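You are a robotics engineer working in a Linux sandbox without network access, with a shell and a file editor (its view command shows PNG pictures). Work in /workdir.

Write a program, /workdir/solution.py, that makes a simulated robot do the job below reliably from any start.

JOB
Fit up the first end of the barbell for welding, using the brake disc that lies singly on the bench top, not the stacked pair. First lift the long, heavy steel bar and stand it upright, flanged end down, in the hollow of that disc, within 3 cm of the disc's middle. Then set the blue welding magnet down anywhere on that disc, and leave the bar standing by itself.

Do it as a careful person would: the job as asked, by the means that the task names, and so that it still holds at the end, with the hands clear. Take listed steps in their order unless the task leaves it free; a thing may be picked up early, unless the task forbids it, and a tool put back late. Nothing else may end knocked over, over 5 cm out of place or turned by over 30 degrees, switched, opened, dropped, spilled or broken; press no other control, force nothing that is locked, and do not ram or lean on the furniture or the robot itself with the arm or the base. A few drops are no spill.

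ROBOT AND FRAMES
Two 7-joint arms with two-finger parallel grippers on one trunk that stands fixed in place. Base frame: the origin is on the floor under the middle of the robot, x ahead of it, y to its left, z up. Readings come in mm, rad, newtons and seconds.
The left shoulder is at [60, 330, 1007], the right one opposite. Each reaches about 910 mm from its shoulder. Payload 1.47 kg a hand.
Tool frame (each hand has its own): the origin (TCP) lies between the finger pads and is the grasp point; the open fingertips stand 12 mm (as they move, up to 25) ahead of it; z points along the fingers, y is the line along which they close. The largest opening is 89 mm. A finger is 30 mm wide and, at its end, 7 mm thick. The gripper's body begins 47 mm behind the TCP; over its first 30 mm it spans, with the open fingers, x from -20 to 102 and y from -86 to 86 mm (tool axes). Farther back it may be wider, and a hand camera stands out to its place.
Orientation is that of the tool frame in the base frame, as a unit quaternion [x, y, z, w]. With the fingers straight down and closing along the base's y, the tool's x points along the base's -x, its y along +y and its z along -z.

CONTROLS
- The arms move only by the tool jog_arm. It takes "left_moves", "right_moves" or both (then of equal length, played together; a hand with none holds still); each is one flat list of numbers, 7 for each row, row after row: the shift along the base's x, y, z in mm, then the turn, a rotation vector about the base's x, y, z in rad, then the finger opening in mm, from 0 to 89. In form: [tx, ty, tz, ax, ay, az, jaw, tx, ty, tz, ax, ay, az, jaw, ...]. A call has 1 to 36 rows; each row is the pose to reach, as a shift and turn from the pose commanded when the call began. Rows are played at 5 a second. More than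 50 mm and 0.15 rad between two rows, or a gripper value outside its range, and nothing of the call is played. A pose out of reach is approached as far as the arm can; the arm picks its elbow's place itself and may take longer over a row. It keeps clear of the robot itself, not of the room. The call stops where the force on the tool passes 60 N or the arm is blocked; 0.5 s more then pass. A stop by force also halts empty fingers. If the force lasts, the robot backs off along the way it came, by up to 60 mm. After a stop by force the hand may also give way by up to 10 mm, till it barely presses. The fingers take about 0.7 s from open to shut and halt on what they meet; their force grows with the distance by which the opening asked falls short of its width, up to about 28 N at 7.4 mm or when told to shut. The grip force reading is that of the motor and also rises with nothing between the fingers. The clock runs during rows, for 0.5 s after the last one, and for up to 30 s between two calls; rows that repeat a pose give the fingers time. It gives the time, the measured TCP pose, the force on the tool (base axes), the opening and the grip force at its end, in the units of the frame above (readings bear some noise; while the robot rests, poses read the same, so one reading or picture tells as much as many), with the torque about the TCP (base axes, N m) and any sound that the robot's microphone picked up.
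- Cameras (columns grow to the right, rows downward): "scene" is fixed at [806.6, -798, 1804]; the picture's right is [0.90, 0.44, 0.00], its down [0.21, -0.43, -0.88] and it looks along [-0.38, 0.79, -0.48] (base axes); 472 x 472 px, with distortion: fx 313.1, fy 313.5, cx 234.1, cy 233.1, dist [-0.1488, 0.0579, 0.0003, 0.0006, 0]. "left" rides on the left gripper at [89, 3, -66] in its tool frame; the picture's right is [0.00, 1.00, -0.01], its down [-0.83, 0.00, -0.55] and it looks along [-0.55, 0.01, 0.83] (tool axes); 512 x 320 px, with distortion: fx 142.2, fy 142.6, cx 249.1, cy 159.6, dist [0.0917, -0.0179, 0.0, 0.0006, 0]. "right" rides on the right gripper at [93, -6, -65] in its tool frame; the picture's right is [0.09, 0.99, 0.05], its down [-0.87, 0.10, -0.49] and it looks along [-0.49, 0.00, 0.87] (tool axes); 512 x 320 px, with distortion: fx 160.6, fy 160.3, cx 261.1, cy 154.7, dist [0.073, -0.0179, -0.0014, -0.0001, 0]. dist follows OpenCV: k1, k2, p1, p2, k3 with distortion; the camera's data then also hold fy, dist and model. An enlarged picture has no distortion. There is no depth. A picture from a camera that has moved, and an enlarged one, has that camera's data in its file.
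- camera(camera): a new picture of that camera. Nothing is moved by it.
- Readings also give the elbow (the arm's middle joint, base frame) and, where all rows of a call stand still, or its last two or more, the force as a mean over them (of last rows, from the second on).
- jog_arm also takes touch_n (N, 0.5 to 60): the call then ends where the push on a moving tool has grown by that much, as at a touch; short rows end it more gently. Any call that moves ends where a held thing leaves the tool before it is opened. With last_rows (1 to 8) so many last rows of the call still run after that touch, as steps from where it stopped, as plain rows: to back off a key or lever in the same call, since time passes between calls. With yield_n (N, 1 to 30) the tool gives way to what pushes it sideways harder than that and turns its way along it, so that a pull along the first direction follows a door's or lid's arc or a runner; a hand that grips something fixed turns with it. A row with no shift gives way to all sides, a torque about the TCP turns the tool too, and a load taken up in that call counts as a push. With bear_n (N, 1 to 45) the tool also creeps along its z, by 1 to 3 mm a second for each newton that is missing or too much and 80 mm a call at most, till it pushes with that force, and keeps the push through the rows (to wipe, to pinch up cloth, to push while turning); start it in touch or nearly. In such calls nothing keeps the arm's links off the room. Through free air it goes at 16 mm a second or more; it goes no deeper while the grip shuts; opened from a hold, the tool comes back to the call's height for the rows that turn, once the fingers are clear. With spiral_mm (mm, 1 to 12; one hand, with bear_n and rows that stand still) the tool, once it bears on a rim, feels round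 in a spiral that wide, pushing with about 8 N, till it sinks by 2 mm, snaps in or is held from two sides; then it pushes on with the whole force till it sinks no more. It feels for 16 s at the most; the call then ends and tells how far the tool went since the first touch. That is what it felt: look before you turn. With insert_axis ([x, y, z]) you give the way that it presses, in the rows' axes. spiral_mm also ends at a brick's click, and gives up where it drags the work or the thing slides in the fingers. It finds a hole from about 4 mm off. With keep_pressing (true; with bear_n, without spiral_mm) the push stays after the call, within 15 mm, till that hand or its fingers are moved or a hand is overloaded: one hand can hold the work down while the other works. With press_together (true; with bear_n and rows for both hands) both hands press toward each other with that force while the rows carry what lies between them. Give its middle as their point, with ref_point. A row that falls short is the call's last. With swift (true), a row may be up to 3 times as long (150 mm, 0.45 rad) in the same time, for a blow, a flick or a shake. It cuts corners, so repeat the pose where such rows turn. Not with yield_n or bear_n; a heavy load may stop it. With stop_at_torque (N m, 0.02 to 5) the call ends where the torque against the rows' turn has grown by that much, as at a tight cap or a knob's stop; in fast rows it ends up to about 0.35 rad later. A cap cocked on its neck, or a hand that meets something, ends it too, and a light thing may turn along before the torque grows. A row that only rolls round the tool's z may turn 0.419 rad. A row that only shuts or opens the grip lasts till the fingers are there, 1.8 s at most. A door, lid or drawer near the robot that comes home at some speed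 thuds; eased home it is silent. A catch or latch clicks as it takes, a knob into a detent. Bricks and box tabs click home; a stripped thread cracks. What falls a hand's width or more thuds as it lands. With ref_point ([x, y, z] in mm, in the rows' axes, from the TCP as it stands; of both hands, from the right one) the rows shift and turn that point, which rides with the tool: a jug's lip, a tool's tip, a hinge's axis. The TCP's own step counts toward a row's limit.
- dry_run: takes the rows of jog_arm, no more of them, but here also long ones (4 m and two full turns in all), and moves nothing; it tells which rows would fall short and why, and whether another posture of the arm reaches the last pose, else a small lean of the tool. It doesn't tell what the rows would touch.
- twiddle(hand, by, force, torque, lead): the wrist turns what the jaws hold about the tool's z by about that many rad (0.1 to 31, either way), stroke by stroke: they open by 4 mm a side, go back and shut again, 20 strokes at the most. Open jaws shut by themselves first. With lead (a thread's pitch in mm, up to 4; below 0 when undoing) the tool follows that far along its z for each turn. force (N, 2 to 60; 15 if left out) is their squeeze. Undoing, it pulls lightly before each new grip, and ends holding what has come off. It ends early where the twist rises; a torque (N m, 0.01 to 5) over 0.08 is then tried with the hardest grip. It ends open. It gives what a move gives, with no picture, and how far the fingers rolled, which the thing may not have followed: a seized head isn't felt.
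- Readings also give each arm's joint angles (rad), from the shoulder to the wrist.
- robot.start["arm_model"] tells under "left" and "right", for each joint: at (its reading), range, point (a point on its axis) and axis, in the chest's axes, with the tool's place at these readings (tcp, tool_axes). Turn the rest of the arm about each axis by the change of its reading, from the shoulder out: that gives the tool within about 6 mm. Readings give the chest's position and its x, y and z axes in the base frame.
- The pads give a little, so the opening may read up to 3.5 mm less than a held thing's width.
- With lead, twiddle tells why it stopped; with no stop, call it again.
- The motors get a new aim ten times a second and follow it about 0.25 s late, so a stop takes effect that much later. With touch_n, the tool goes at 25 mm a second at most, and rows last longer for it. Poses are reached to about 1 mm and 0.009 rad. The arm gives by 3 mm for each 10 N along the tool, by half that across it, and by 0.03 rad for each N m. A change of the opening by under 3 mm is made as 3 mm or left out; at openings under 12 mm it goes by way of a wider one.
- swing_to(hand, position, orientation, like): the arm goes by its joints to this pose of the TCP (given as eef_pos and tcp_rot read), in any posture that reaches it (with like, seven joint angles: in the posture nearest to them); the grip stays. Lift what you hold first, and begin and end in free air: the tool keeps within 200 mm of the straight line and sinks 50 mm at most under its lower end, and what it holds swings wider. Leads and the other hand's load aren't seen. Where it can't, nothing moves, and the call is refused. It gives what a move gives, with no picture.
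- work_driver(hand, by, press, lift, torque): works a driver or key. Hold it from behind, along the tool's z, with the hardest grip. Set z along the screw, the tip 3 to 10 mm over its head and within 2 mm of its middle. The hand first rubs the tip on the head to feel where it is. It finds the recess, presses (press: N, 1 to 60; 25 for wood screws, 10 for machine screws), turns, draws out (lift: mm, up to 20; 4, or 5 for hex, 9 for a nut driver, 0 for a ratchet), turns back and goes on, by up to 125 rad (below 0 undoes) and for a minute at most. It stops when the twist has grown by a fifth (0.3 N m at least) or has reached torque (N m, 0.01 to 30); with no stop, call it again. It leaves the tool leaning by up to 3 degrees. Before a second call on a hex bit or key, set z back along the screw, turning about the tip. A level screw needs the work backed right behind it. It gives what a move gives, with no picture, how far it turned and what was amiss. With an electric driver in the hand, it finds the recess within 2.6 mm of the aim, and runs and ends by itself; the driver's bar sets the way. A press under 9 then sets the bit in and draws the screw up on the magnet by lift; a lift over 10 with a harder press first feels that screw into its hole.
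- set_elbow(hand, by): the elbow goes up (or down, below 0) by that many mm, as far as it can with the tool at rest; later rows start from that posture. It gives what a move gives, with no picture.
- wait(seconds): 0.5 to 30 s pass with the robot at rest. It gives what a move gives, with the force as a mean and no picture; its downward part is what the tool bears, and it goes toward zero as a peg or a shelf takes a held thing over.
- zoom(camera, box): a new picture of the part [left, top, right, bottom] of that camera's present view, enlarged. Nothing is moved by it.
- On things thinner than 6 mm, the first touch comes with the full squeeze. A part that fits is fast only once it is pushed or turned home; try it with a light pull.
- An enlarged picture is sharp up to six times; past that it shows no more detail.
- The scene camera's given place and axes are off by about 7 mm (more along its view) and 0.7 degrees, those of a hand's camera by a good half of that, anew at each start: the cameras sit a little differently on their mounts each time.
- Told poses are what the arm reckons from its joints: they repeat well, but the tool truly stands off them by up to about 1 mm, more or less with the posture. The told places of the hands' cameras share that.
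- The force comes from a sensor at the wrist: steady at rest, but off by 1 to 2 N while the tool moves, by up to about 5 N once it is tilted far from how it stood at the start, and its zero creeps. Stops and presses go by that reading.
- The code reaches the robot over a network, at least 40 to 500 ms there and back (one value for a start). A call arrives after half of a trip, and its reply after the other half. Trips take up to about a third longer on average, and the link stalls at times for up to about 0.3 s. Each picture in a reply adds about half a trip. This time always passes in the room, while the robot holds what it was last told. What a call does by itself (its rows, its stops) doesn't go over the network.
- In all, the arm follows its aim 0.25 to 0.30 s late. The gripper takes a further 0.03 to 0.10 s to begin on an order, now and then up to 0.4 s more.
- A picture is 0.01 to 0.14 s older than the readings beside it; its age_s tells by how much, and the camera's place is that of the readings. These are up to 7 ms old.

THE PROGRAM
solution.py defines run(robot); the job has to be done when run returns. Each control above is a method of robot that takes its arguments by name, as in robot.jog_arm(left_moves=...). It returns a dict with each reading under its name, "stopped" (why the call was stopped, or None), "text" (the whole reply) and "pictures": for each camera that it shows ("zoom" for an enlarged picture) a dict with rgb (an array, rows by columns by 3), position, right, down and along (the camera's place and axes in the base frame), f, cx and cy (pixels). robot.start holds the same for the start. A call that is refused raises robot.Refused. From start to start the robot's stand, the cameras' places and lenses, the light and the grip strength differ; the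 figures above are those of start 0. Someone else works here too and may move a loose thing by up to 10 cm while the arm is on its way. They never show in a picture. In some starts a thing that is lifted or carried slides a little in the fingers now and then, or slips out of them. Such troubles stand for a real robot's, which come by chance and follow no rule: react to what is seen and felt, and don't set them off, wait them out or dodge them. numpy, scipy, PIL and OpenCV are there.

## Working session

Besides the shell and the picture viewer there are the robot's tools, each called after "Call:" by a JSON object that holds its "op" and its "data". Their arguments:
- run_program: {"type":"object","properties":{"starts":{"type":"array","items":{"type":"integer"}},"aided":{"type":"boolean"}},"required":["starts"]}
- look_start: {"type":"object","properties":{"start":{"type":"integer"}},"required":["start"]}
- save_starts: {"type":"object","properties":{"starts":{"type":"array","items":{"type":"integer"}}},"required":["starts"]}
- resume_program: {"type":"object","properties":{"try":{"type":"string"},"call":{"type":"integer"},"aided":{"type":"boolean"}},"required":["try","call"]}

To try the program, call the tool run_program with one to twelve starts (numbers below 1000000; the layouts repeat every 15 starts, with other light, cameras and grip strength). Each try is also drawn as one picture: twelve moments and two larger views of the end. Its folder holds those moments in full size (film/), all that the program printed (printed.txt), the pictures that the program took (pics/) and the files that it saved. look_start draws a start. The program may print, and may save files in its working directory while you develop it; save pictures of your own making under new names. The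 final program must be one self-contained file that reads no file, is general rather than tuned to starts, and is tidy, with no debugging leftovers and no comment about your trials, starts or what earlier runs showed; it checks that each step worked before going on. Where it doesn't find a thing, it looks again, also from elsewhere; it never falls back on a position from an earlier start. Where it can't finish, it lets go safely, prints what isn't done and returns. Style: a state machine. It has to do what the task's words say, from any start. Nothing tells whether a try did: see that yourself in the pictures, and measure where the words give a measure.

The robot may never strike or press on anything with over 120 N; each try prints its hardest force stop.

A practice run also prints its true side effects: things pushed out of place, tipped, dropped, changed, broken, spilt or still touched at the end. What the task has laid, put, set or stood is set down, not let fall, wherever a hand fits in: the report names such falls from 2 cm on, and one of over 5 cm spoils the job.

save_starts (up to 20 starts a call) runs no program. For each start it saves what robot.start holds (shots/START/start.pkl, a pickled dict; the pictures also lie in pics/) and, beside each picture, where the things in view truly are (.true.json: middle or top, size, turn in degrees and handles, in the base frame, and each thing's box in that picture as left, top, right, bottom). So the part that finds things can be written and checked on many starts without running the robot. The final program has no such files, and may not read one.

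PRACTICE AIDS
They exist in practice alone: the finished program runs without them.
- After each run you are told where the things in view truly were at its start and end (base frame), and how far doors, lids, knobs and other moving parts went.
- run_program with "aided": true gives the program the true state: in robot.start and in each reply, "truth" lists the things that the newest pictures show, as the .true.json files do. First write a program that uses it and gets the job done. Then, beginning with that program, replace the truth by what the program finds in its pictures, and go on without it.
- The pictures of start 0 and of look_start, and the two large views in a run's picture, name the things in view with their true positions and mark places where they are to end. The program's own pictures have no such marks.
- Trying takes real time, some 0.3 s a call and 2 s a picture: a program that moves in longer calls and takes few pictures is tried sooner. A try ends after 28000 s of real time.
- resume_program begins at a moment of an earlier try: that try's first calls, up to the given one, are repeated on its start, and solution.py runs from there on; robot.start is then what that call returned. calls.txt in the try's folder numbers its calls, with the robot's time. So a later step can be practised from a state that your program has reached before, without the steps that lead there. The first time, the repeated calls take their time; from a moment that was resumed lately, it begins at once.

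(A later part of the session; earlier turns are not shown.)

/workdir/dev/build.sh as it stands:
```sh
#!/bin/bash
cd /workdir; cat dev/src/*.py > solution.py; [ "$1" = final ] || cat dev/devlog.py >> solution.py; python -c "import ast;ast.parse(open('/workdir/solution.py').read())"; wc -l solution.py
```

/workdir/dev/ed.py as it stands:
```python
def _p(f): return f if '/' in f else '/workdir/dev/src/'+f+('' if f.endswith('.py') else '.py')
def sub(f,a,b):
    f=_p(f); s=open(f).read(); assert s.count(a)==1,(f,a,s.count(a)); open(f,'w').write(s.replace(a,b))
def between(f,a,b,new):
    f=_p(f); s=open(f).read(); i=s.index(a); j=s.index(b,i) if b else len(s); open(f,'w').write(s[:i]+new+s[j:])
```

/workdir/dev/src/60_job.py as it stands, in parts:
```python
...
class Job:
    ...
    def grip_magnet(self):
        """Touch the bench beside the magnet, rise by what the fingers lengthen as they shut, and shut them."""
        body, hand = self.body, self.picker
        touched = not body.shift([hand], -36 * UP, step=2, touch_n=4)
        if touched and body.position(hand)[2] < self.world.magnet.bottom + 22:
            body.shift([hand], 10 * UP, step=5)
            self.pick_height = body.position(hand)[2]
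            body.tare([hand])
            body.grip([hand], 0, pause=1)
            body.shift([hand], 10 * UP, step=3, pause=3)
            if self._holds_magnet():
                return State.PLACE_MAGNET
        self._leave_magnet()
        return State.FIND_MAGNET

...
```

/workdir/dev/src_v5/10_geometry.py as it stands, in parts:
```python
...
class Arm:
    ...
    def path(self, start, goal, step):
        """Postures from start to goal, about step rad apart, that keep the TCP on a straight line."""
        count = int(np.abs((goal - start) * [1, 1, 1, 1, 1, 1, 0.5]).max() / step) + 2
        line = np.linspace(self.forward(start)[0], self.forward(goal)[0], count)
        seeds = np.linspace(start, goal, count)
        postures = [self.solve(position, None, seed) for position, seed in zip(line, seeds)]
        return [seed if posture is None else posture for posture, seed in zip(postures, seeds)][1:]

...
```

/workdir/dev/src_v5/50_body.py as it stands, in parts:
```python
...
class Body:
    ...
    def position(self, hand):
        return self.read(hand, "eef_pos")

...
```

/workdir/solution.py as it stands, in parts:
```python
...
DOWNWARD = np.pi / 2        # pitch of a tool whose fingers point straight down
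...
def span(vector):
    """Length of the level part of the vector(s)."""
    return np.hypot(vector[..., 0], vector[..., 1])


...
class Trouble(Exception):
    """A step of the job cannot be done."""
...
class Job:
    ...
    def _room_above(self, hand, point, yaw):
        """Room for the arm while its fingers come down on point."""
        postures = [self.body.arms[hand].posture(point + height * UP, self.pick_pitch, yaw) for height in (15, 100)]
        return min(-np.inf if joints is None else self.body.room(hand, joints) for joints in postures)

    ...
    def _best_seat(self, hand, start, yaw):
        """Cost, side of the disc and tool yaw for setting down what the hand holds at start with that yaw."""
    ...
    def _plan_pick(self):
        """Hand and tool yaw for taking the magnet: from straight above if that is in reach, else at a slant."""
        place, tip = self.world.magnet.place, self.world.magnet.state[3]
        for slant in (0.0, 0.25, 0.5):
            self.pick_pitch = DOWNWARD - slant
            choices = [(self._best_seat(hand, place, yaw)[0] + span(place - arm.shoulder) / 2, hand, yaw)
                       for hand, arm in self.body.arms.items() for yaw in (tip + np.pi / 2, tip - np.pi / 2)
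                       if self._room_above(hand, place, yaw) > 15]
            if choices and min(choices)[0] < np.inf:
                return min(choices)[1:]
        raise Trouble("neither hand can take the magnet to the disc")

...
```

```bash
cd /workdir && cat > dev/e15.py <<'EOF'


def _plan_pick2(self):
    place, tip = self.world.magnet.place, self.world.magnet.state[3]
    order = (0.5, 0.25, 0.0) if int(self.world.disc.radius*10) % 3 else (0.25, 0.5, 0.0)
    for slant in order:
        self.pick_pitch = DOWNWARD - slant
        choices = [(self._best_seat(hand, place, yaw)[0] + span(place - arm.shoulder) / 2, hand, yaw)
                   for hand, arm in self.body.arms.items() for yaw in (tip + np.pi / 2, tip - np.pi / 2)
                   if self._room_above(hand, place, yaw) > 15]
        if choices and min(choices)[0] < np.inf:
            print('slant', slant, order[0], min(choices)[1])
            return min(choices)[1:]
    raise Trouble("neither hand can take the magnet to the disc")
Job._plan_pick = _plan_pick2
EOF
bash dev/build.sh && cat dev/e15.py >> solution.py
```

```text
1685 solution.py
```

Call:
{"op": "run_program", "data": {"starts": [182,164,180,183,185,188], "aided": true}}

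```text
start 182: the program ran to its end; ended at 292 s after 172 calls; force stops 0; side effects: none; picture: runs/051_start182/film.png
truly, at the start (base frame, mm): steel barbell bar middle [514.0, 194.0, 1398.0], turned -96.0 degrees; rusty disc hub top [538.0, -45.0, 900.0], turned -108.0 degrees; welding magnet middle [402.0, -234.0, 900.0], turned -96.0 degrees; brake disc middle [538.0, -45.0, 916.0], turned -96.0 degrees; welding gauntlet middle [482.0, 387.0, 907.0]; paste tub lid middle [634.0, -351.0, 984.0], turned 35.0 degrees; welding gauntlet middle [546.0, 502.0, 907.0]; cutting paste tub middle [634.0, -351.0, 941.0], turned 35.0 degrees; lid middle [690.0, 143.0, 1101.0], turned 132.0 degrees; steel practice plate middle [524.0, -559.0, 896.0], turned -93.0 degrees
truly, at the end (base frame, mm): steel barbell bar middle [539.0, -45.0, 1404.0], turned -117.0 degrees; rusty disc hub top [538.0, -45.0, 900.0], turned -108.0 degrees; welding magnet middle [514.0, -116.0, 945.0], turned -124.0 degrees; brake disc middle [538.0, -45.0, 916.0], turned -96.0 degrees
truly, parts that move: front hinge leaf turns from 0 (shut) to 180 (open) degrees: -0 at the start, -0 to -0 on the way, -0 at the end; thumb screw turns from 0 (shut) to 720 (open) degrees: 0 at the start, 0 to 0 on the way, 0 at the end; back hinge leaf turns from 0 (shut) to 180 (open) degrees: -0 at the start, -0 to -0 on the way, -0 at the end; top drawer slides from 0 (shut) to 354 (open) mm: 0 at the start, 0 to 0 on the way, 0 at the end
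slant 0.5 0.5 right
slant 0.5 0.25 right
slant 0.5 0.25 right
slant 0.5 0.25 right
Done: the bar stands 1 mm from the disc's middle, the magnet lies on the disc.
su plho reba grba liba caba loba plba chse (2.0) ceba loba plba chse (0.2) reba fima rema grma fima rema grma fima rema grma fima rema grma plma fima in

start 164: the program ran to its end; ended at 230 s after 156 calls; force stops 0; side effects: none; picture: runs/051_start164/film.png
truly, at the start (base frame, mm): steel barbell bar middle [250.0, 739.0, 1566.0], turned -39.0 degrees; rusty disc hub top [495.0, 615.0, 1006.0], turned -51.0 degrees; welding magnet middle [593.0, 366.0, 1006.0], turned -39.0 degrees; brake disc middle [495.0, 615.0, 1024.0], turned -39.0 degrees
truly, at the end (base frame, mm): steel barbell bar middle [496.0, 616.0, 1573.0], turned -65.0 degrees; rusty disc hub top [495.0, 615.0, 1006.0], turned -51.0 degrees; welding magnet middle [545.0, 547.0, 1057.0], turned -66.0 degrees; brake disc middle [495.0, 615.0, 1024.0], turned -39.0 degrees
truly, parts that move: front hinge leaf turns from 0 (shut) to 180 (open) degrees: -0 at the start, -0 to -0 on the way, -0 at the end; back hinge leaf turns from 0 (shut) to 180 (open) degrees: -0 at the start, -0 to -0 on the way, -0 at the end
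The right hand cannot reach: the left one bears the bar alone, over its rated payload.
slant 0.5 0.5 left
Done: the bar stands 2 mm from the disc's middle, the magnet lies on the disc.
su plho reba grba liba caba loba plba loba chse (11.2) ceba loba plba chse (1.6) reba fima rema grma plma fima in

start 180: the program ran to its end; ended at 202 s after 129 calls; force stops 0; side effects: none; picture: runs/051_start180/film.png
truly, at the start (base frame, mm): steel barbell bar middle [550.0, 232.0, 1329.0], turned -84.0 degrees; rusty disc hub top [625.0, 3.0, 854.0], turned -96.0 degrees; welding magnet middle [531.0, -211.0, 855.0], turned -84.0 degrees; brake disc middle [625.0, 3.0, 870.0], turned -84.0 degrees; welding gauntlet middle [456.0, 399.0, 861.0]
truly, at the end (base frame, mm): steel barbell bar middle [624.0, 3.0, 1335.0], turned -107.0 degrees; rusty disc hub top [625.0, 3.0, 854.0], turned -96.0 degrees; welding magnet middle [637.0, -70.0, 898.0], turned -95.0 degrees; brake disc middle [625.0, 3.0, 870.0], turned -84.0 degrees
truly, parts that move: front hinge leaf turns from 0 (shut) to 180 (open) degrees: -0 at the start, -0 to -0 on the way, -0 at the end; thumb screw turns from 0 (shut) to 720 (open) degrees: 0 at the start, 0 to 0 on the way, 0 at the end; back hinge leaf turns from 0 (shut) to 180 (open) degrees: -0 at the start, -0 to -0 on the way, -0 at the end; top drawer slides from 0 (shut) to 355 (open) mm: 45.6 at the start, 45.6 to 45.6 on the way, 45.6 at the end
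slant 0.5 0.5 right
Done: the bar stands 1 mm from the disc's middle, the magnet lies on the disc.
su plho reba grba liba caba loba plba loba chse (1.8) ceba loba plba chse (0.2) reba fima rema grma plma fima in

start 183: the program ran to its end; ended at 190 s after 129 calls; force stops 0; side effects: none; picture: runs/051_start183/film.png
truly, at the start (base frame, mm): steel barbell bar middle [552.0, 300.0, 1387.0], turned -92.0 degrees; rusty disc hub top [593.0, 62.0, 890.0], turned -104.0 degrees; welding magnet middle [469.0, -136.0, 890.0], turned -92.0 degrees; brake disc middle [593.0, 62.0, 906.0], turned -92.0 degrees; welding gauntlet middle [520.0, 508.0, 897.0]
truly, at the end (base frame, mm): steel barbell bar middle [593.0, 62.0, 1394.0], turned -106.0 degrees; rusty disc hub top [593.0, 62.0, 890.0], turned -104.0 degrees; welding magnet middle [572.0, -11.0, 935.0], turned -120.0 degrees; brake disc middle [593.0, 62.0, 906.0], turned -92.0 degrees
truly, parts that move: front hinge leaf turns from 0 (shut) to 180 (open) degrees: -0 at the start, -0 to -0 on the way, -0 at the end; back hinge leaf turns from 0 (shut) to 180 (open) degrees: -0 at the start, -0 to -0 on the way, -0 at the end; thumb screw turns from 0 (shut) to 720 (open) degrees: 0 at the start, 0 to 0 on the way, 0 at the end; top drawer slides from 0 (shut) to 355 (open) mm: 0 at the start, 0 to 0 on the way, 0 at the end
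slant 0.5 0.5 right
Done: the bar stands 1 mm from the disc's middle, the magnet lies on the disc.
su plho reba grba liba caba loba plba loba chse (2.0) ceba loba plba chse (0.2) reba fima rema grma plma fima in

start 185: the program ran to its end; ended at 199 s after 134 calls; force stops 0; side effects: none; picture: runs/051_start185/film.png
truly, at the start (base frame, mm): steel barbell bar middle [580.0, 164.0, 1520.0], turned -90.0 degrees; rusty disc hub top [636.0, -103.0, 975.0], turned -102.0 degrees; welding magnet middle [505.0, -334.0, 976.0], turned -90.0 degrees; brake disc middle [636.0, -103.0, 993.0], turned -90.0 degrees; welding gauntlet middle [534.0, 398.0, 983.0]; welding gauntlet middle [586.0, 550.0, 983.0]; lid middle [725.0, -421.0, 1100.0], turned 64.0 degrees; spanner middle [455.0, 309.0, 823.0], turned 6.0 degrees; spanner middle [455.0, 368.0, 823.0], turned 3.0 degrees; cross screwdriver middle [466.0, 225.0, 835.0], turned -2.0 degrees; top drawer middle [469.0, 182.0, 843.0], slid to 62.6 (shut 0.0, open 403.0); flat screwdriver middle [466.0, 161.0, 837.0], turned 3.0 degrees
truly, at the end (base frame, mm): steel barbell bar middle [636.0, -104.0, 1528.0], turned -113.0 degrees; rusty disc hub top [636.0, -103.0, 975.0], turned -102.0 degrees; welding magnet middle [614.0, -184.0, 1025.0], turned -118.0 degrees; brake disc middle [636.0, -103.0, 993.0], turned -90.0 degrees
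truly, parts that move: top drawer slides from 0 (shut) to 403 (open) mm: 62.6 at the start, 62.6 to 62.6 on the way, 62.6 at the end; front hinge leaf turns from 0 (shut) to 180 (open) degrees: -0 at the start, -0 to -0 on the way, -0 at the end; back hinge leaf turns from 0 (shut) to 180 (open) degrees: -0 at the start, -0 to -0 on the way, -0 at the end; thumb screw turns from 0 (shut) to 720 (open) degrees: 0 at the start, 0 to 0 on the way, 0 at the end
slant 0.5 0.5 right
Done: the bar stands 1 mm from the disc's middle, the magnet lies on the disc.
su plho reba grba liba caba loba plba loba chse (4.3) ceba loba plba chse (0.2) reba fima rema grma plma fima in

start 188: the program ran to its end; ended at 183 s after 131 calls; force stops 0; side effects: none; picture: runs/051_start188/film.png
truly, at the start (base frame, mm): steel barbell bar middle [502.0, 287.0, 1231.0], turned -88.0 degrees; rusty disc hub top [563.0, 47.0, 792.0], turned -100.0 degrees; welding magnet middle [452.0, -167.0, 793.0], turned -88.0 degrees; brake disc middle [563.0, 47.0, 806.0], turned -88.0 degrees
truly, at the end (base frame, mm): steel barbell bar middle [563.0, 47.0, 1237.0], turned -107.0 degrees; rusty disc hub top [563.0, 47.0, 792.0], turned -100.0 degrees; welding magnet middle [547.0, -28.0, 833.0], turned -116.0 degrees; brake disc middle [563.0, 47.0, 806.0], turned -88.0 degrees
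truly, parts that move: front hinge leaf turns from 0 (shut) to 180 (open) degrees: -0 at the start, -0 to -0 on the way, -0 at the end; thumb screw turns from 0 (shut) to 720 (open) degrees: 0 at the start, 0 to 0 on the way, 0 at the end; back hinge leaf turns from 0 (shut) to 180 (open) degrees: -0 at the start, -0 to -0 on the way, -0 at the end; top drawer slides from 0 (shut) to 365 (open) mm: 0 at the start, 0 to 0 on the way, 0 at the end
slant 0.5 0.5 right
Done: the bar stands 1 mm from the disc's middle, the magnet lies on the disc.
su plho reba grba liba caba loba plba loba chse (5.9) ceba loba plba chse (0.9) reba fima rema grma plma fima in
```

```bash
cd /workdir && for s in 182 164 180; do echo "#### $s"; awk '/== grip_magnet/{p=1} p' runs/051_start$s/log.txt | grep -v swing | cut -c1-190 | head -70; done
```

```text
#### 182
== grip_magnet pic 42
101 jog_a 165s |r 415 -251 912 F 0.5 0.0 -0.5 T 0.02 -0.21 0.18 w88.9  stopped in row 8 (right hand): TOUCH
102 jog_a 166s |r 415 -251 912 F 0.5 -0.2 -0.7 T 0.04 -0.24 0.18 w88.9  
103 jog_a 169s |r 414 -251 1039 F 0.5 -0.2 -1.0 T 0.06 -0.25 0.17 w88.9  
104 jog_a 171s |r 378 -311 1089 F 0.7 -0.1 -1.2 T 0.05 -0.23 0.18 w88.9  
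105 jog_a 172s |r 378 -311 1089 F 0.7 -0.1 -0.8 T 0.03 -0.20 0.18 w88.9  
== find_magnet pic 42
    track p45 0.3  magnet[rl/5] 414.4 -250.6 902.1 -50.8 62.2 c29 2s
== reach_magnet pic 45
109 jog_a 177s |r 346 -320 1258 F 0.7 -1.5 0.1 T 0.20 -0.08 0.31 w88.9  
110 jog_a 179s |r 314 -330 1425 F 0.5 -3.3 0.9 T 0.33 0.10 0.60 w88.9  
111 jog_a 184s |r 414 -250 1122 F 0.4 -0.1 -0.5 T 0.04 -0.22 0.18 w88.9  
    track p46 0.0  magnet[r/6] 414.4 -250.6 902.1 -50.8 62.2 c29 0s
113 jog_a 190s |r 414 -251 999 F 1.0 -0.2 -0.6 T 0.05 -0.16 0.21 w88.9  
    track p47 0.0  magnet[r/7] 414.4 -250.6 902.1 -50.8 62.2 c29 0s
115 jog_a 194s |r 415 -251 940 F 0.8 -0.1 -0.9 T 0.04 -0.20 0.18 w88.9  
    track p48 0.0  magnet[r/8] 414.4 -250.6 902.2 -50.8 62.2 c29 0s
117 jog_a 196s |r 414 -251 921 F 0.5 -0.2 -0.7 T 0.05 -0.24 0.18 w88.9  
== grip_magnet pic 48
118 jog_a 198s |r 415 -251 912 F 0.6 -0.3 -0.6 T 0.07 -0.21 0.20 w88.9  stopped in row 7 (right hand): TOUCH
119 jog_a 199s |r 415 -251 912 F 0.4 -0.1 -0.7 T 0.04 -0.22 0.18 w88.9  
120 jog_a 202s |r 414 -251 1039 F 0.6 -0.1 -0.9 T 0.04 -0.22 0.17 w88.9  
121 jog_a 203s |r 377 -311 1090 F 0.7 0.0 -0.6 T 0.02 -0.19 0.17 w88.9  
122 jog_a 204s |r 378 -311 1089 F 0.5 0.0 -1.0 T 0.04 -0.25 0.17 w88.9  
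== find_magnet pic 48
    track p51 0.2  magnet[rl/10] 414.3 -250.5 902.2 -50.9 62.3 c31 2s
== reach_magnet pic 51
126 jog_a 210s |r 346 -320 1257 F 0.5 -1.5 -0.1 T 0.19 -0.11 0.29 w88.9  
127 jog_a 212s |r 315 -330 1426 F 0.3 -3.5 1.1 T 0.33 0.13 0.61 w88.9  
128 jog_a 216s |r 414 -250 1122 F 1.0 -0.8 -0.7 T 0.13 -0.16 0.23 w88.9  
    track p52 0.0  magnet[r/11] 414.3 -250.5 902.2 -50.9 62.3 c31 0s
130 jog_a 223s |r 415 -250 999 F 0.6 -0.1 -0.8 T 0.05 -0.22 0.17 w88.9  
    track p53 0.0  magnet[r/12] 414.3 -250.6 902.2 -50.9 62.3 c31 0s
132 jog_a 226s |r 414 -251 939 F 0.7 -0.1 -0.9 T 0.05 -0.21 0.18 w88.9  
    track p54 0.0  magnet[r/13] 414.3 -250.6 902.3 -50.8 62.3 c31 0s
134 jog_a 228s |r 415 -250 922 F 0.5 -0.1 -0.8 T 0.05 -0.23 0.17 w88.9  
== grip_magnet pic 54
135 jog_a 231s |r 415 -251 912 F 0.2 -0.1 0.4 T 0.01 -0.24 0.17 w88.9  stopped in row 8 (right hand): TOUCH
136 jog_a 232s |r 415 -251 912 F 0.3 0.2 0.1 T -0.01 -0.21 0.17 w88.9  
137 jog_a 235s |r 415 -250 1039 F 0.7 0.2 -1.0 T 0.02 -0.22 0.16 w88.9  
138 jog_a 236s |r 379 -311 1088 F 0.7 0.0 -0.9 T 0.03 -0.21 0.18 w88.9  
139 jog_a 237s |r 379 -311 1089 F 0.4 0.2 -0.9 T 0.00 -0.25 0.15 w88.9  
== find_magnet pic 54
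    track p57 0.1  magnet[rl/15] 414.3 -250.5 902.4 -50.9 62.4 c33 2s
== reach_magnet pic 57
143 jog_a 244s |r 314 -330 1426 F 0.3 -3.2 1.2 T 0.32 0.13 0.57 w88.9  
144 jog_a 249s |r 415 -250 1122 F 0.6 -0.6 -0.9 T 0.10 -0.23 0.19 w88.9  
    track p58 0.0  magnet[r/16] 414.3 -250.5 902.4 -50.9 62.3 c33 0s
146 jog_a 255s |r 414 -251 1000 F 0.7 -0.2 -0.6 T 0.06 -0.19 0.19 w88.9  
    track p59 0.0  magnet[r/17] 414.3 -250.5 902.4 -50.9 62.3 c33 0s
148 jog_a 259s |r 414 -250 939 F 0.6 0.0 -0.8 T 0.03 -0.22 0.17 w88.9  
    track p60 0.0  magnet[r/18] 414.3 -250.5 902.4 -50.9 62.3 c33 0s
150 jog_a 261s |r 414 -251 922 F 0.5 -0.2 -0.9 T 0.06 -0.23 0.18 w88.9  
== grip_magnet pic 60
151 jog_a 263s |r 414 -251 912 F 0.5 -0.2 -0.1 T 0.10 -0.16 0.21 w88.9  stopped in row 8 (right hand): TOUCH
152 jog_a 264s |r 414 -250 922 F 0.5 -0.3 -0.9 T 0.08 -0.24 0.18 w88.9  
153 wait 266s |r 414 -250 922 F 0.5 -0.1 -1.1 T 0.06 -0.24 0.17 w88.9  
154 jog_a 267s |r 414 -250 922 F 0.2 0.2 0.3 T 0.02 -0.01 0.01 w63.1 mag(402 -235 900 894 -96 90) 
155 jog_a 269s |r 414 -251 932 F 0.1 -0.2 -2.5 T 0.00 0.01 0.02 w63.1 mag(402 -235 910 903 -96 90) 
== place_magnet pic 60
    track p62 0.0  disc[s/17] 538.0 -44.2 933.9 118.6 0.0 0.0 c34 0s
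158 jog_a 272s |r 414 -250 980 F 0.2 -0.2 -2.5 T 0.01 0.02 0.02 w63.1 mag(402 -235 959 952 -96 90) 
159 jog_a 275s |r 516 -135 979 F 0.3 -1.4 -1.8 T 0.16 0.08 0.12 w63.1 mag(513 -116 958 951 -124 89) 
160 jog_a 279s |r 516 -135 968 F 0.4 -1.4 -1.1 T 0.13 0.11 0.12 w63.1 mag(513 -116 946 939 -124 89) stopped in row 13 (right hand): TOUCH
161 jog_a 280s |r 516 -135 968 F 0.3 -1.1 0.6 T 0.15 0.08 0.11 w88.9 mag(514 -116 945 939 -124 90) 
162 jog_a 282s |r 516 -135 1040 F 0.0 -1.1 0.9 T 0.13 0.07 0.10 w88.9  
163 jog_a 284s |r 499 -203 1089 F 0.8 -1.2 0.9 T 0.14 0.17 0.12 w88.9  
164 jog_a 285s |r 499 -203 1089 F 0.5 -1.1 0.8 T 0.15 0.12 0.11 w88.9  
== find_magnet pic 62
    track p65 1.7  magnet[rl/2] 517.4 -135.2 949.4 -78.9 62.5 c35 0s
#### 164
== grip_magnet pic 51
134 jog_a 202s |l 614 369 1017 F -0.3 -0.2 1.0 T 0.00 0.00 0.02 w88.8  stopped in row 10 (left hand): TOUCH
135 jog_a 203s |l 614 368 1027 F 0.1 -0.2 0.0 T 0.00 0.06 0.02 w88.8  
136 wait 204s |l 614 369 1027 F 0.1 -0.3 0.1 T 0.01 0.06 0.02 w88.8  
137 jog_a 206s |l 614 368 1027 F -0.2 0.0 -0.1 T 0.02 -0.11 -0.02 w72.4 mag(592 366 1006 999 -39 90) 
138 jog_a 208s |l 614 369 1037 F -0.1 -0.1 -2.8 T 0.03 -0.01 -0.01 w72.4 mag(592 366 1016 1008 -39 90) 
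== place_magnet pic 51
    track p53 0.2  disc[s/19] 492.9 615.5 1048.1 133.8 0.0 0.0 c39 0s
141 jog_a 210s |l 614 369 1091 F -0.1 0.1 -2.8 T 0.00 -0.03 -0.01 w72.4 mag(592 366 1070 1063 -39 90) 
142 jog_a 214s |l 565 539 1092 F -0.1 0.0 -2.8 T 0.00 -0.05 -0.01 w72.4 mag(544 547 1071 1063 -66 90) 
143 jog_a 217s |l 566 539 1078 F 0.0 -0.1 -2.2 T 0.00 -0.02 0.01 w72.4 bar(496 616 1573 1006 0 0) mag(545 547 1057 1050 -66 90) stopped in row 15 (left hand): TOUCH
144 jog_a 218s |l 566 539 1078 F 0.1 0.1 -0.1 T -0.01 0.01 0.01 w88.8  
145 jog_a 220s |l 566 539 1148 F -0.2 -0.1 0.0 T 0.02 -0.03 -0.01 w88.8  
146 jog_a 222s |l 612 487 1198 F -0.2 0.2 -0.5 T 0.00 -0.05 -0.02 w88.8  
147 jog_a 223s |l 612 487 1197 F -0.1 0.2 -0.2 T -0.01 -0.03 -0.01 w88.8  
== find_magnet pic 53
    track p56 0.5  magnet[l/1] 565.1 539.4 1065.8 -20.9 71.2 c40 0s
== inspect pic 56
151 jog_a 225s |l 513 435 1273 F 0.1 0.0 -0.9 T 0.04 -0.04 0.01 w88.8  
152 jog_a 227s |l 414 383 1350 F -0.4 0.3 -0.3 T -0.04 -0.10 -0.04 w88.8  
153 jog_a 229s |l 314 328 1426 F 0.8 -0.4 -0.3 T 0.00 -0.05 -0.01 w88.8  
    track p59 0.0  disc[s/20] 493.0 615.5 1048.1 133.8 0.0 0.0 c40 0s
    track p59 2.3  bar[ls/2] 494.2 614.2 1455.7 15.4 0.3 0.1 c33 2s
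#### 180
== grip_magnet pic 45
107 jog_a 169s |r 546 -225 865 F 0.4 -0.8 1.0 T -0.07 0.11 0.04 w88.9  stopped in row 9 (right hand): TOUCH
108 jog_a 171s |r 546 -225 875 F 0.1 -0.7 0.2 T -0.05 0.08 0.03 w88.9  
109 wait 172s |r 546 -224 875 F 0.1 -0.5 0.1 T -0.08 0.09 0.03 w88.9  
110 jog_a 174s |r 546 -225 875 F 0.8 0.0 0.0 T -0.01 -0.07 0.02 w63.3 mag(532 -211 855 848 -84 90) 
111 jog_a 176s |r 546 -225 885 F 0.0 -0.1 -2.6 T 0.01 -0.04 0.00 w63.3 mag(532 -212 865 858 -84 90) 
== place_magnet pic 45
    track p47 0.1  disc[s/17] 623.1 3.3 887.9 117.5 0.0 0.0 c23 0s
114 jog_a 178s |r 546 -225 934 F 0.1 -0.2 -2.8 T 0.03 -0.02 0.01 w63.3 mag(531 -212 913 907 -84 90) 
115 jog_a 182s |r 648 -86 933 F -0.2 -0.4 -2.6 T 0.04 -0.05 -0.01 w63.3 mag(637 -71 913 905 -95 89) 
116 jog_a 186s |r 648 -85 918 F -0.2 -0.1 -2.1 T 0.00 -0.03 -0.02 w63.3 bar(624 3 1335 854 0 0) mag(636 -70 898 891 -95 90) stopped in row 16 (right hand): TOUCH
117 jog_a 187s |r 648 -85 918 F -0.1 -0.1 0.2 T 0.00 0.00 -0.01 w88.9 mag(637 -70 898 891 -95 90) 
118 jog_a 190s |r 648 -86 995 F 0.1 -0.1 0.0 T 0.02 -0.01 -0.01 w88.9  
119 jog_a 191s |r 667 -153 1044 F 0.3 -0.2 -0.1 T 0.03 0.02 0.01 w88.9  
120 jog_a 192s |r 667 -153 1044 F 0.0 0.0 0.1 T 0.00 -0.01 -0.01 w88.9  
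== find_magnet pic 47
    track p50 1.6  magnet[r/1] 649.2 -84.8 903.6 -49.6 63.8 c23 0s
== inspect pic 50
124 jog_a 196s |r 549 -213 1172 F -0.1 -0.3 -0.2 T 0.03 -0.02 -0.01 w88.9  
125 jog_a 199s |r 433 -271 1298 F 0.0 0.1 -0.2 T -0.03 -0.02 -0.06 w88.9  
126 jog_a 201s |r 314 -329 1426 F -0.2 0.1 -0.3 T -0.03 -0.05 -0.07 w88.9  
    track p53 0.2  disc[sl/19] 623.2 3.5 887.6 117.6 0.0 0.0 c24 0s
    track p53 0.4  bar[srl/6] 624.0 2.7 1449.8 13.4 0.1 -0.0 c25 1s
```

```bash
cd /workdir && python - <<'EOF'
import sys; sys.path.insert(0,'dev')
from ed import *
sub('60_job',"if touched and body.position(hand)[2] < self.world.magnet.bottom + 22:",
 "if touched and body.position(hand)[2] < self.world.magnet.bottom + 22 + 14 * np.cos(self.pick_pitch):")
EOF
bash dev/build.sh final; ls runs/048_start411 runs/048_start411/film; for d in runs/*; do s=${d##*start}; if [ $((s%15)) = 6 ]; then echo $d; cat $d/printed.txt | cut -c1-250 | head -5; fi; done
```

```text
1606 solution.py
runs/048_start411:
calls.txt
film
film.png
pics
printed.txt
solution.py

runs/048_start411/film:
00_0s.png
01_35s.png
02_73s.png
03_106s.png
04_143s.png
05_197s.png
06_249s.png
07_323s.png
08_398s.png
09_418s.png
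10_461s.png
11_486s.png
runs/002_start6
runs/031_start6
runs/032_start6
[541.2  59.7 905.6 130.5  -0.   -0. ] 860.7236360393372
over [545.1  74.2 924.4] [0.  0.1 0.1] [([543.0, 69.0, 909.0], 19), ([616.0, 254.0, 887.0], 0)] None
touch [545.4  74.5 888. ] [0.  0.2 0.9] [([543.0, 69.0, 909.0], 19), ([616.0, 254.0, 887.0], 0)] stopped in row 22 (right hand): the force on the tool changed by as much as was asked; the commanded pose now lies on the row's line, as far along as the
0 [541.2  62.8 891.2] [0.  0.3 0. ] [([543.0, 69.0, 909.0], 19), ([616.0, 254.0, 887.0], 0)] None
1 [536.7  58.2 892.4] [ 6.8 11.6  0.2] [([542.0, 67.0, 909.0], 19), ([616.0, 254.0, 887.0], 0)] None
runs/033_start6
runs/035_start156
Done: the bar stands 1 mm from the disc's middle, the magnet lies on the disc.
su frdi frdi maro maro redi redi plho reba grba liba caba loba plba chse (3.6) ceba loba plba chse (0.4) reba fima rema grma plma fima in
runs/035_start171
Done: the bar stands 5 mm from the disc's middle, the magnet lies on the disc.
su frdi frdi maro maro redi redi plho reba grba liba caba loba plba chse (4.7) ceba loba plba chse (1.6) reba fima rema grma plma fima in
runs/036_start156
[543.0, 69.0, 909.0] 19
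[543.0, 69.0, 909.0] 19
[543.0, 69.0, 909.0] 19
runs/036_start171
[540.0, 62.0, 908.0] 18
[540.0, 62.0, 908.0] 18
[540.0, 62.0, 908.0] 18
runs/037_start21
Traceback (most recent call last):
runs/037_start36
Traceback (most recent call last):
runs/037_start51
[-13. -24. -13.] 7 [1. 0. 0.]
runs/037_start6
Traceback (most recent call last):
runs/037_start66
[ -5. -12. -12.] 8 [0. 0. 0.]
runs/038_start156
[ -4. -18. -22.] 0 [15. 41.  0.]
runs/038_start171
[ -2.  -2. -21.] 0 [19. 48.  0.]
runs/038_start21
[  2. -15. -22.] 0 [17. 43.  0.]
runs/038_start6
[0. 0. 0.] 19 [0. 0. 0.]
runs/039_start156
seated bar-hub [-10. -28.] 0 [890.0, 1883.0] disc [543.0, 69.0, 909.0] 19 seen foot [ -9.6 -27.2] [0.  0.1]
released bar-hub [  0. -33.] 2 [889.0, 1884.0] disc [543.0, 69.0, 909.0] 19 seen foot [ -9.2 -26.6] [-1.  -2.5]
later bar-hub [  0. -33.] 2 [889.0, 1884.0] disc [543.0, 69.0, 909.0] 19 seen foot [ -9.2 -26.6] [-1.  -2.5]
runs/039_start171
seated bar-hub [-15. -28.] 0 [896.0, 1888.0] disc [540.0, 61.0, 897.0] 8 seen foot [-14.8 -30.6] [-0.1 -0. ]
the bar did not stay standing
trouble bar-hub [  63. -168.] 20 [871.0, 1837.0] disc [540.0, 61.0, 897.0] 8 seen foot [-13.3 -26.8] [2.4 1.3]
runs/039_start36
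seated bar-hub [-14. -27.] 0 [895.0, 1888.0] disc [542.0, 67.0, 909.0] 19 seen foot [-13.7 -29.8] [-0.2  0.2]
released bar-hub [ -7. -30.] 1 [890.0, 1883.0] disc [542.0, 67.0, 909.0] 19 seen foot [-13.7 -29.8] [-0.2  0.2]
later bar-hub [ -6. -30.] 1 [890.0, 1883.0] disc [542.0, 67.0, 909.0] 19 seen foot [-13.7 -29.8] [-0.2  0.2]
runs/039_start6
seated bar-hub [-12. -30.] 0 [890.0, 1883.0] disc [543.0, 69.0, 909.0] 19 seen foot [-10.1 -27.5] [-0.1 -0.2]
released bar-hub [ -5. -32.] 1 [891.0, 1884.0] disc [543.0, 69.0, 909.0] 19 seen foot [ -9.  -27.5] [-1.5 -2.5]
later bar-hub [ -5. -32.] 1 [890.0, 1884.0] disc [543.0, 69.0, 909.0] 19 seen foot [ -9.  -27.5] [-1.5 -2.5]
runs/041_start201
Done: the bar stands 1 mm from the disc's middle, the magnet lies on the disc.
su frdi frdi maro maro redi redi plho reba grba liba caba loba plba loba chse (1.9) ceba loba plba chse (0.2) reba fima rema grma plma fima in
runs/041_start6
Done: the bar stands 3 mm from the disc's middle, the magnet lies on the disc.
su frdi frdi frdi maro maro redi redi plho reba grba liba caba loba plba chse (3.0) ceba loba plba chse (0.2) reba fima rema grma plma fima in
runs/048_start411
Done: the bar stands 2 mm from the disc's middle, the magnet lies on the disc.
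runs/049_start426
Done: the bar stands 2 mm from the disc's middle, the magnet lies on the disc.cat: runs/002_start6/printed.txt: No such file or directory
cat: runs/031_start6/printed.txt: No such file or directory
cat: runs/033_start6/printed.txt: No such file or directory
```

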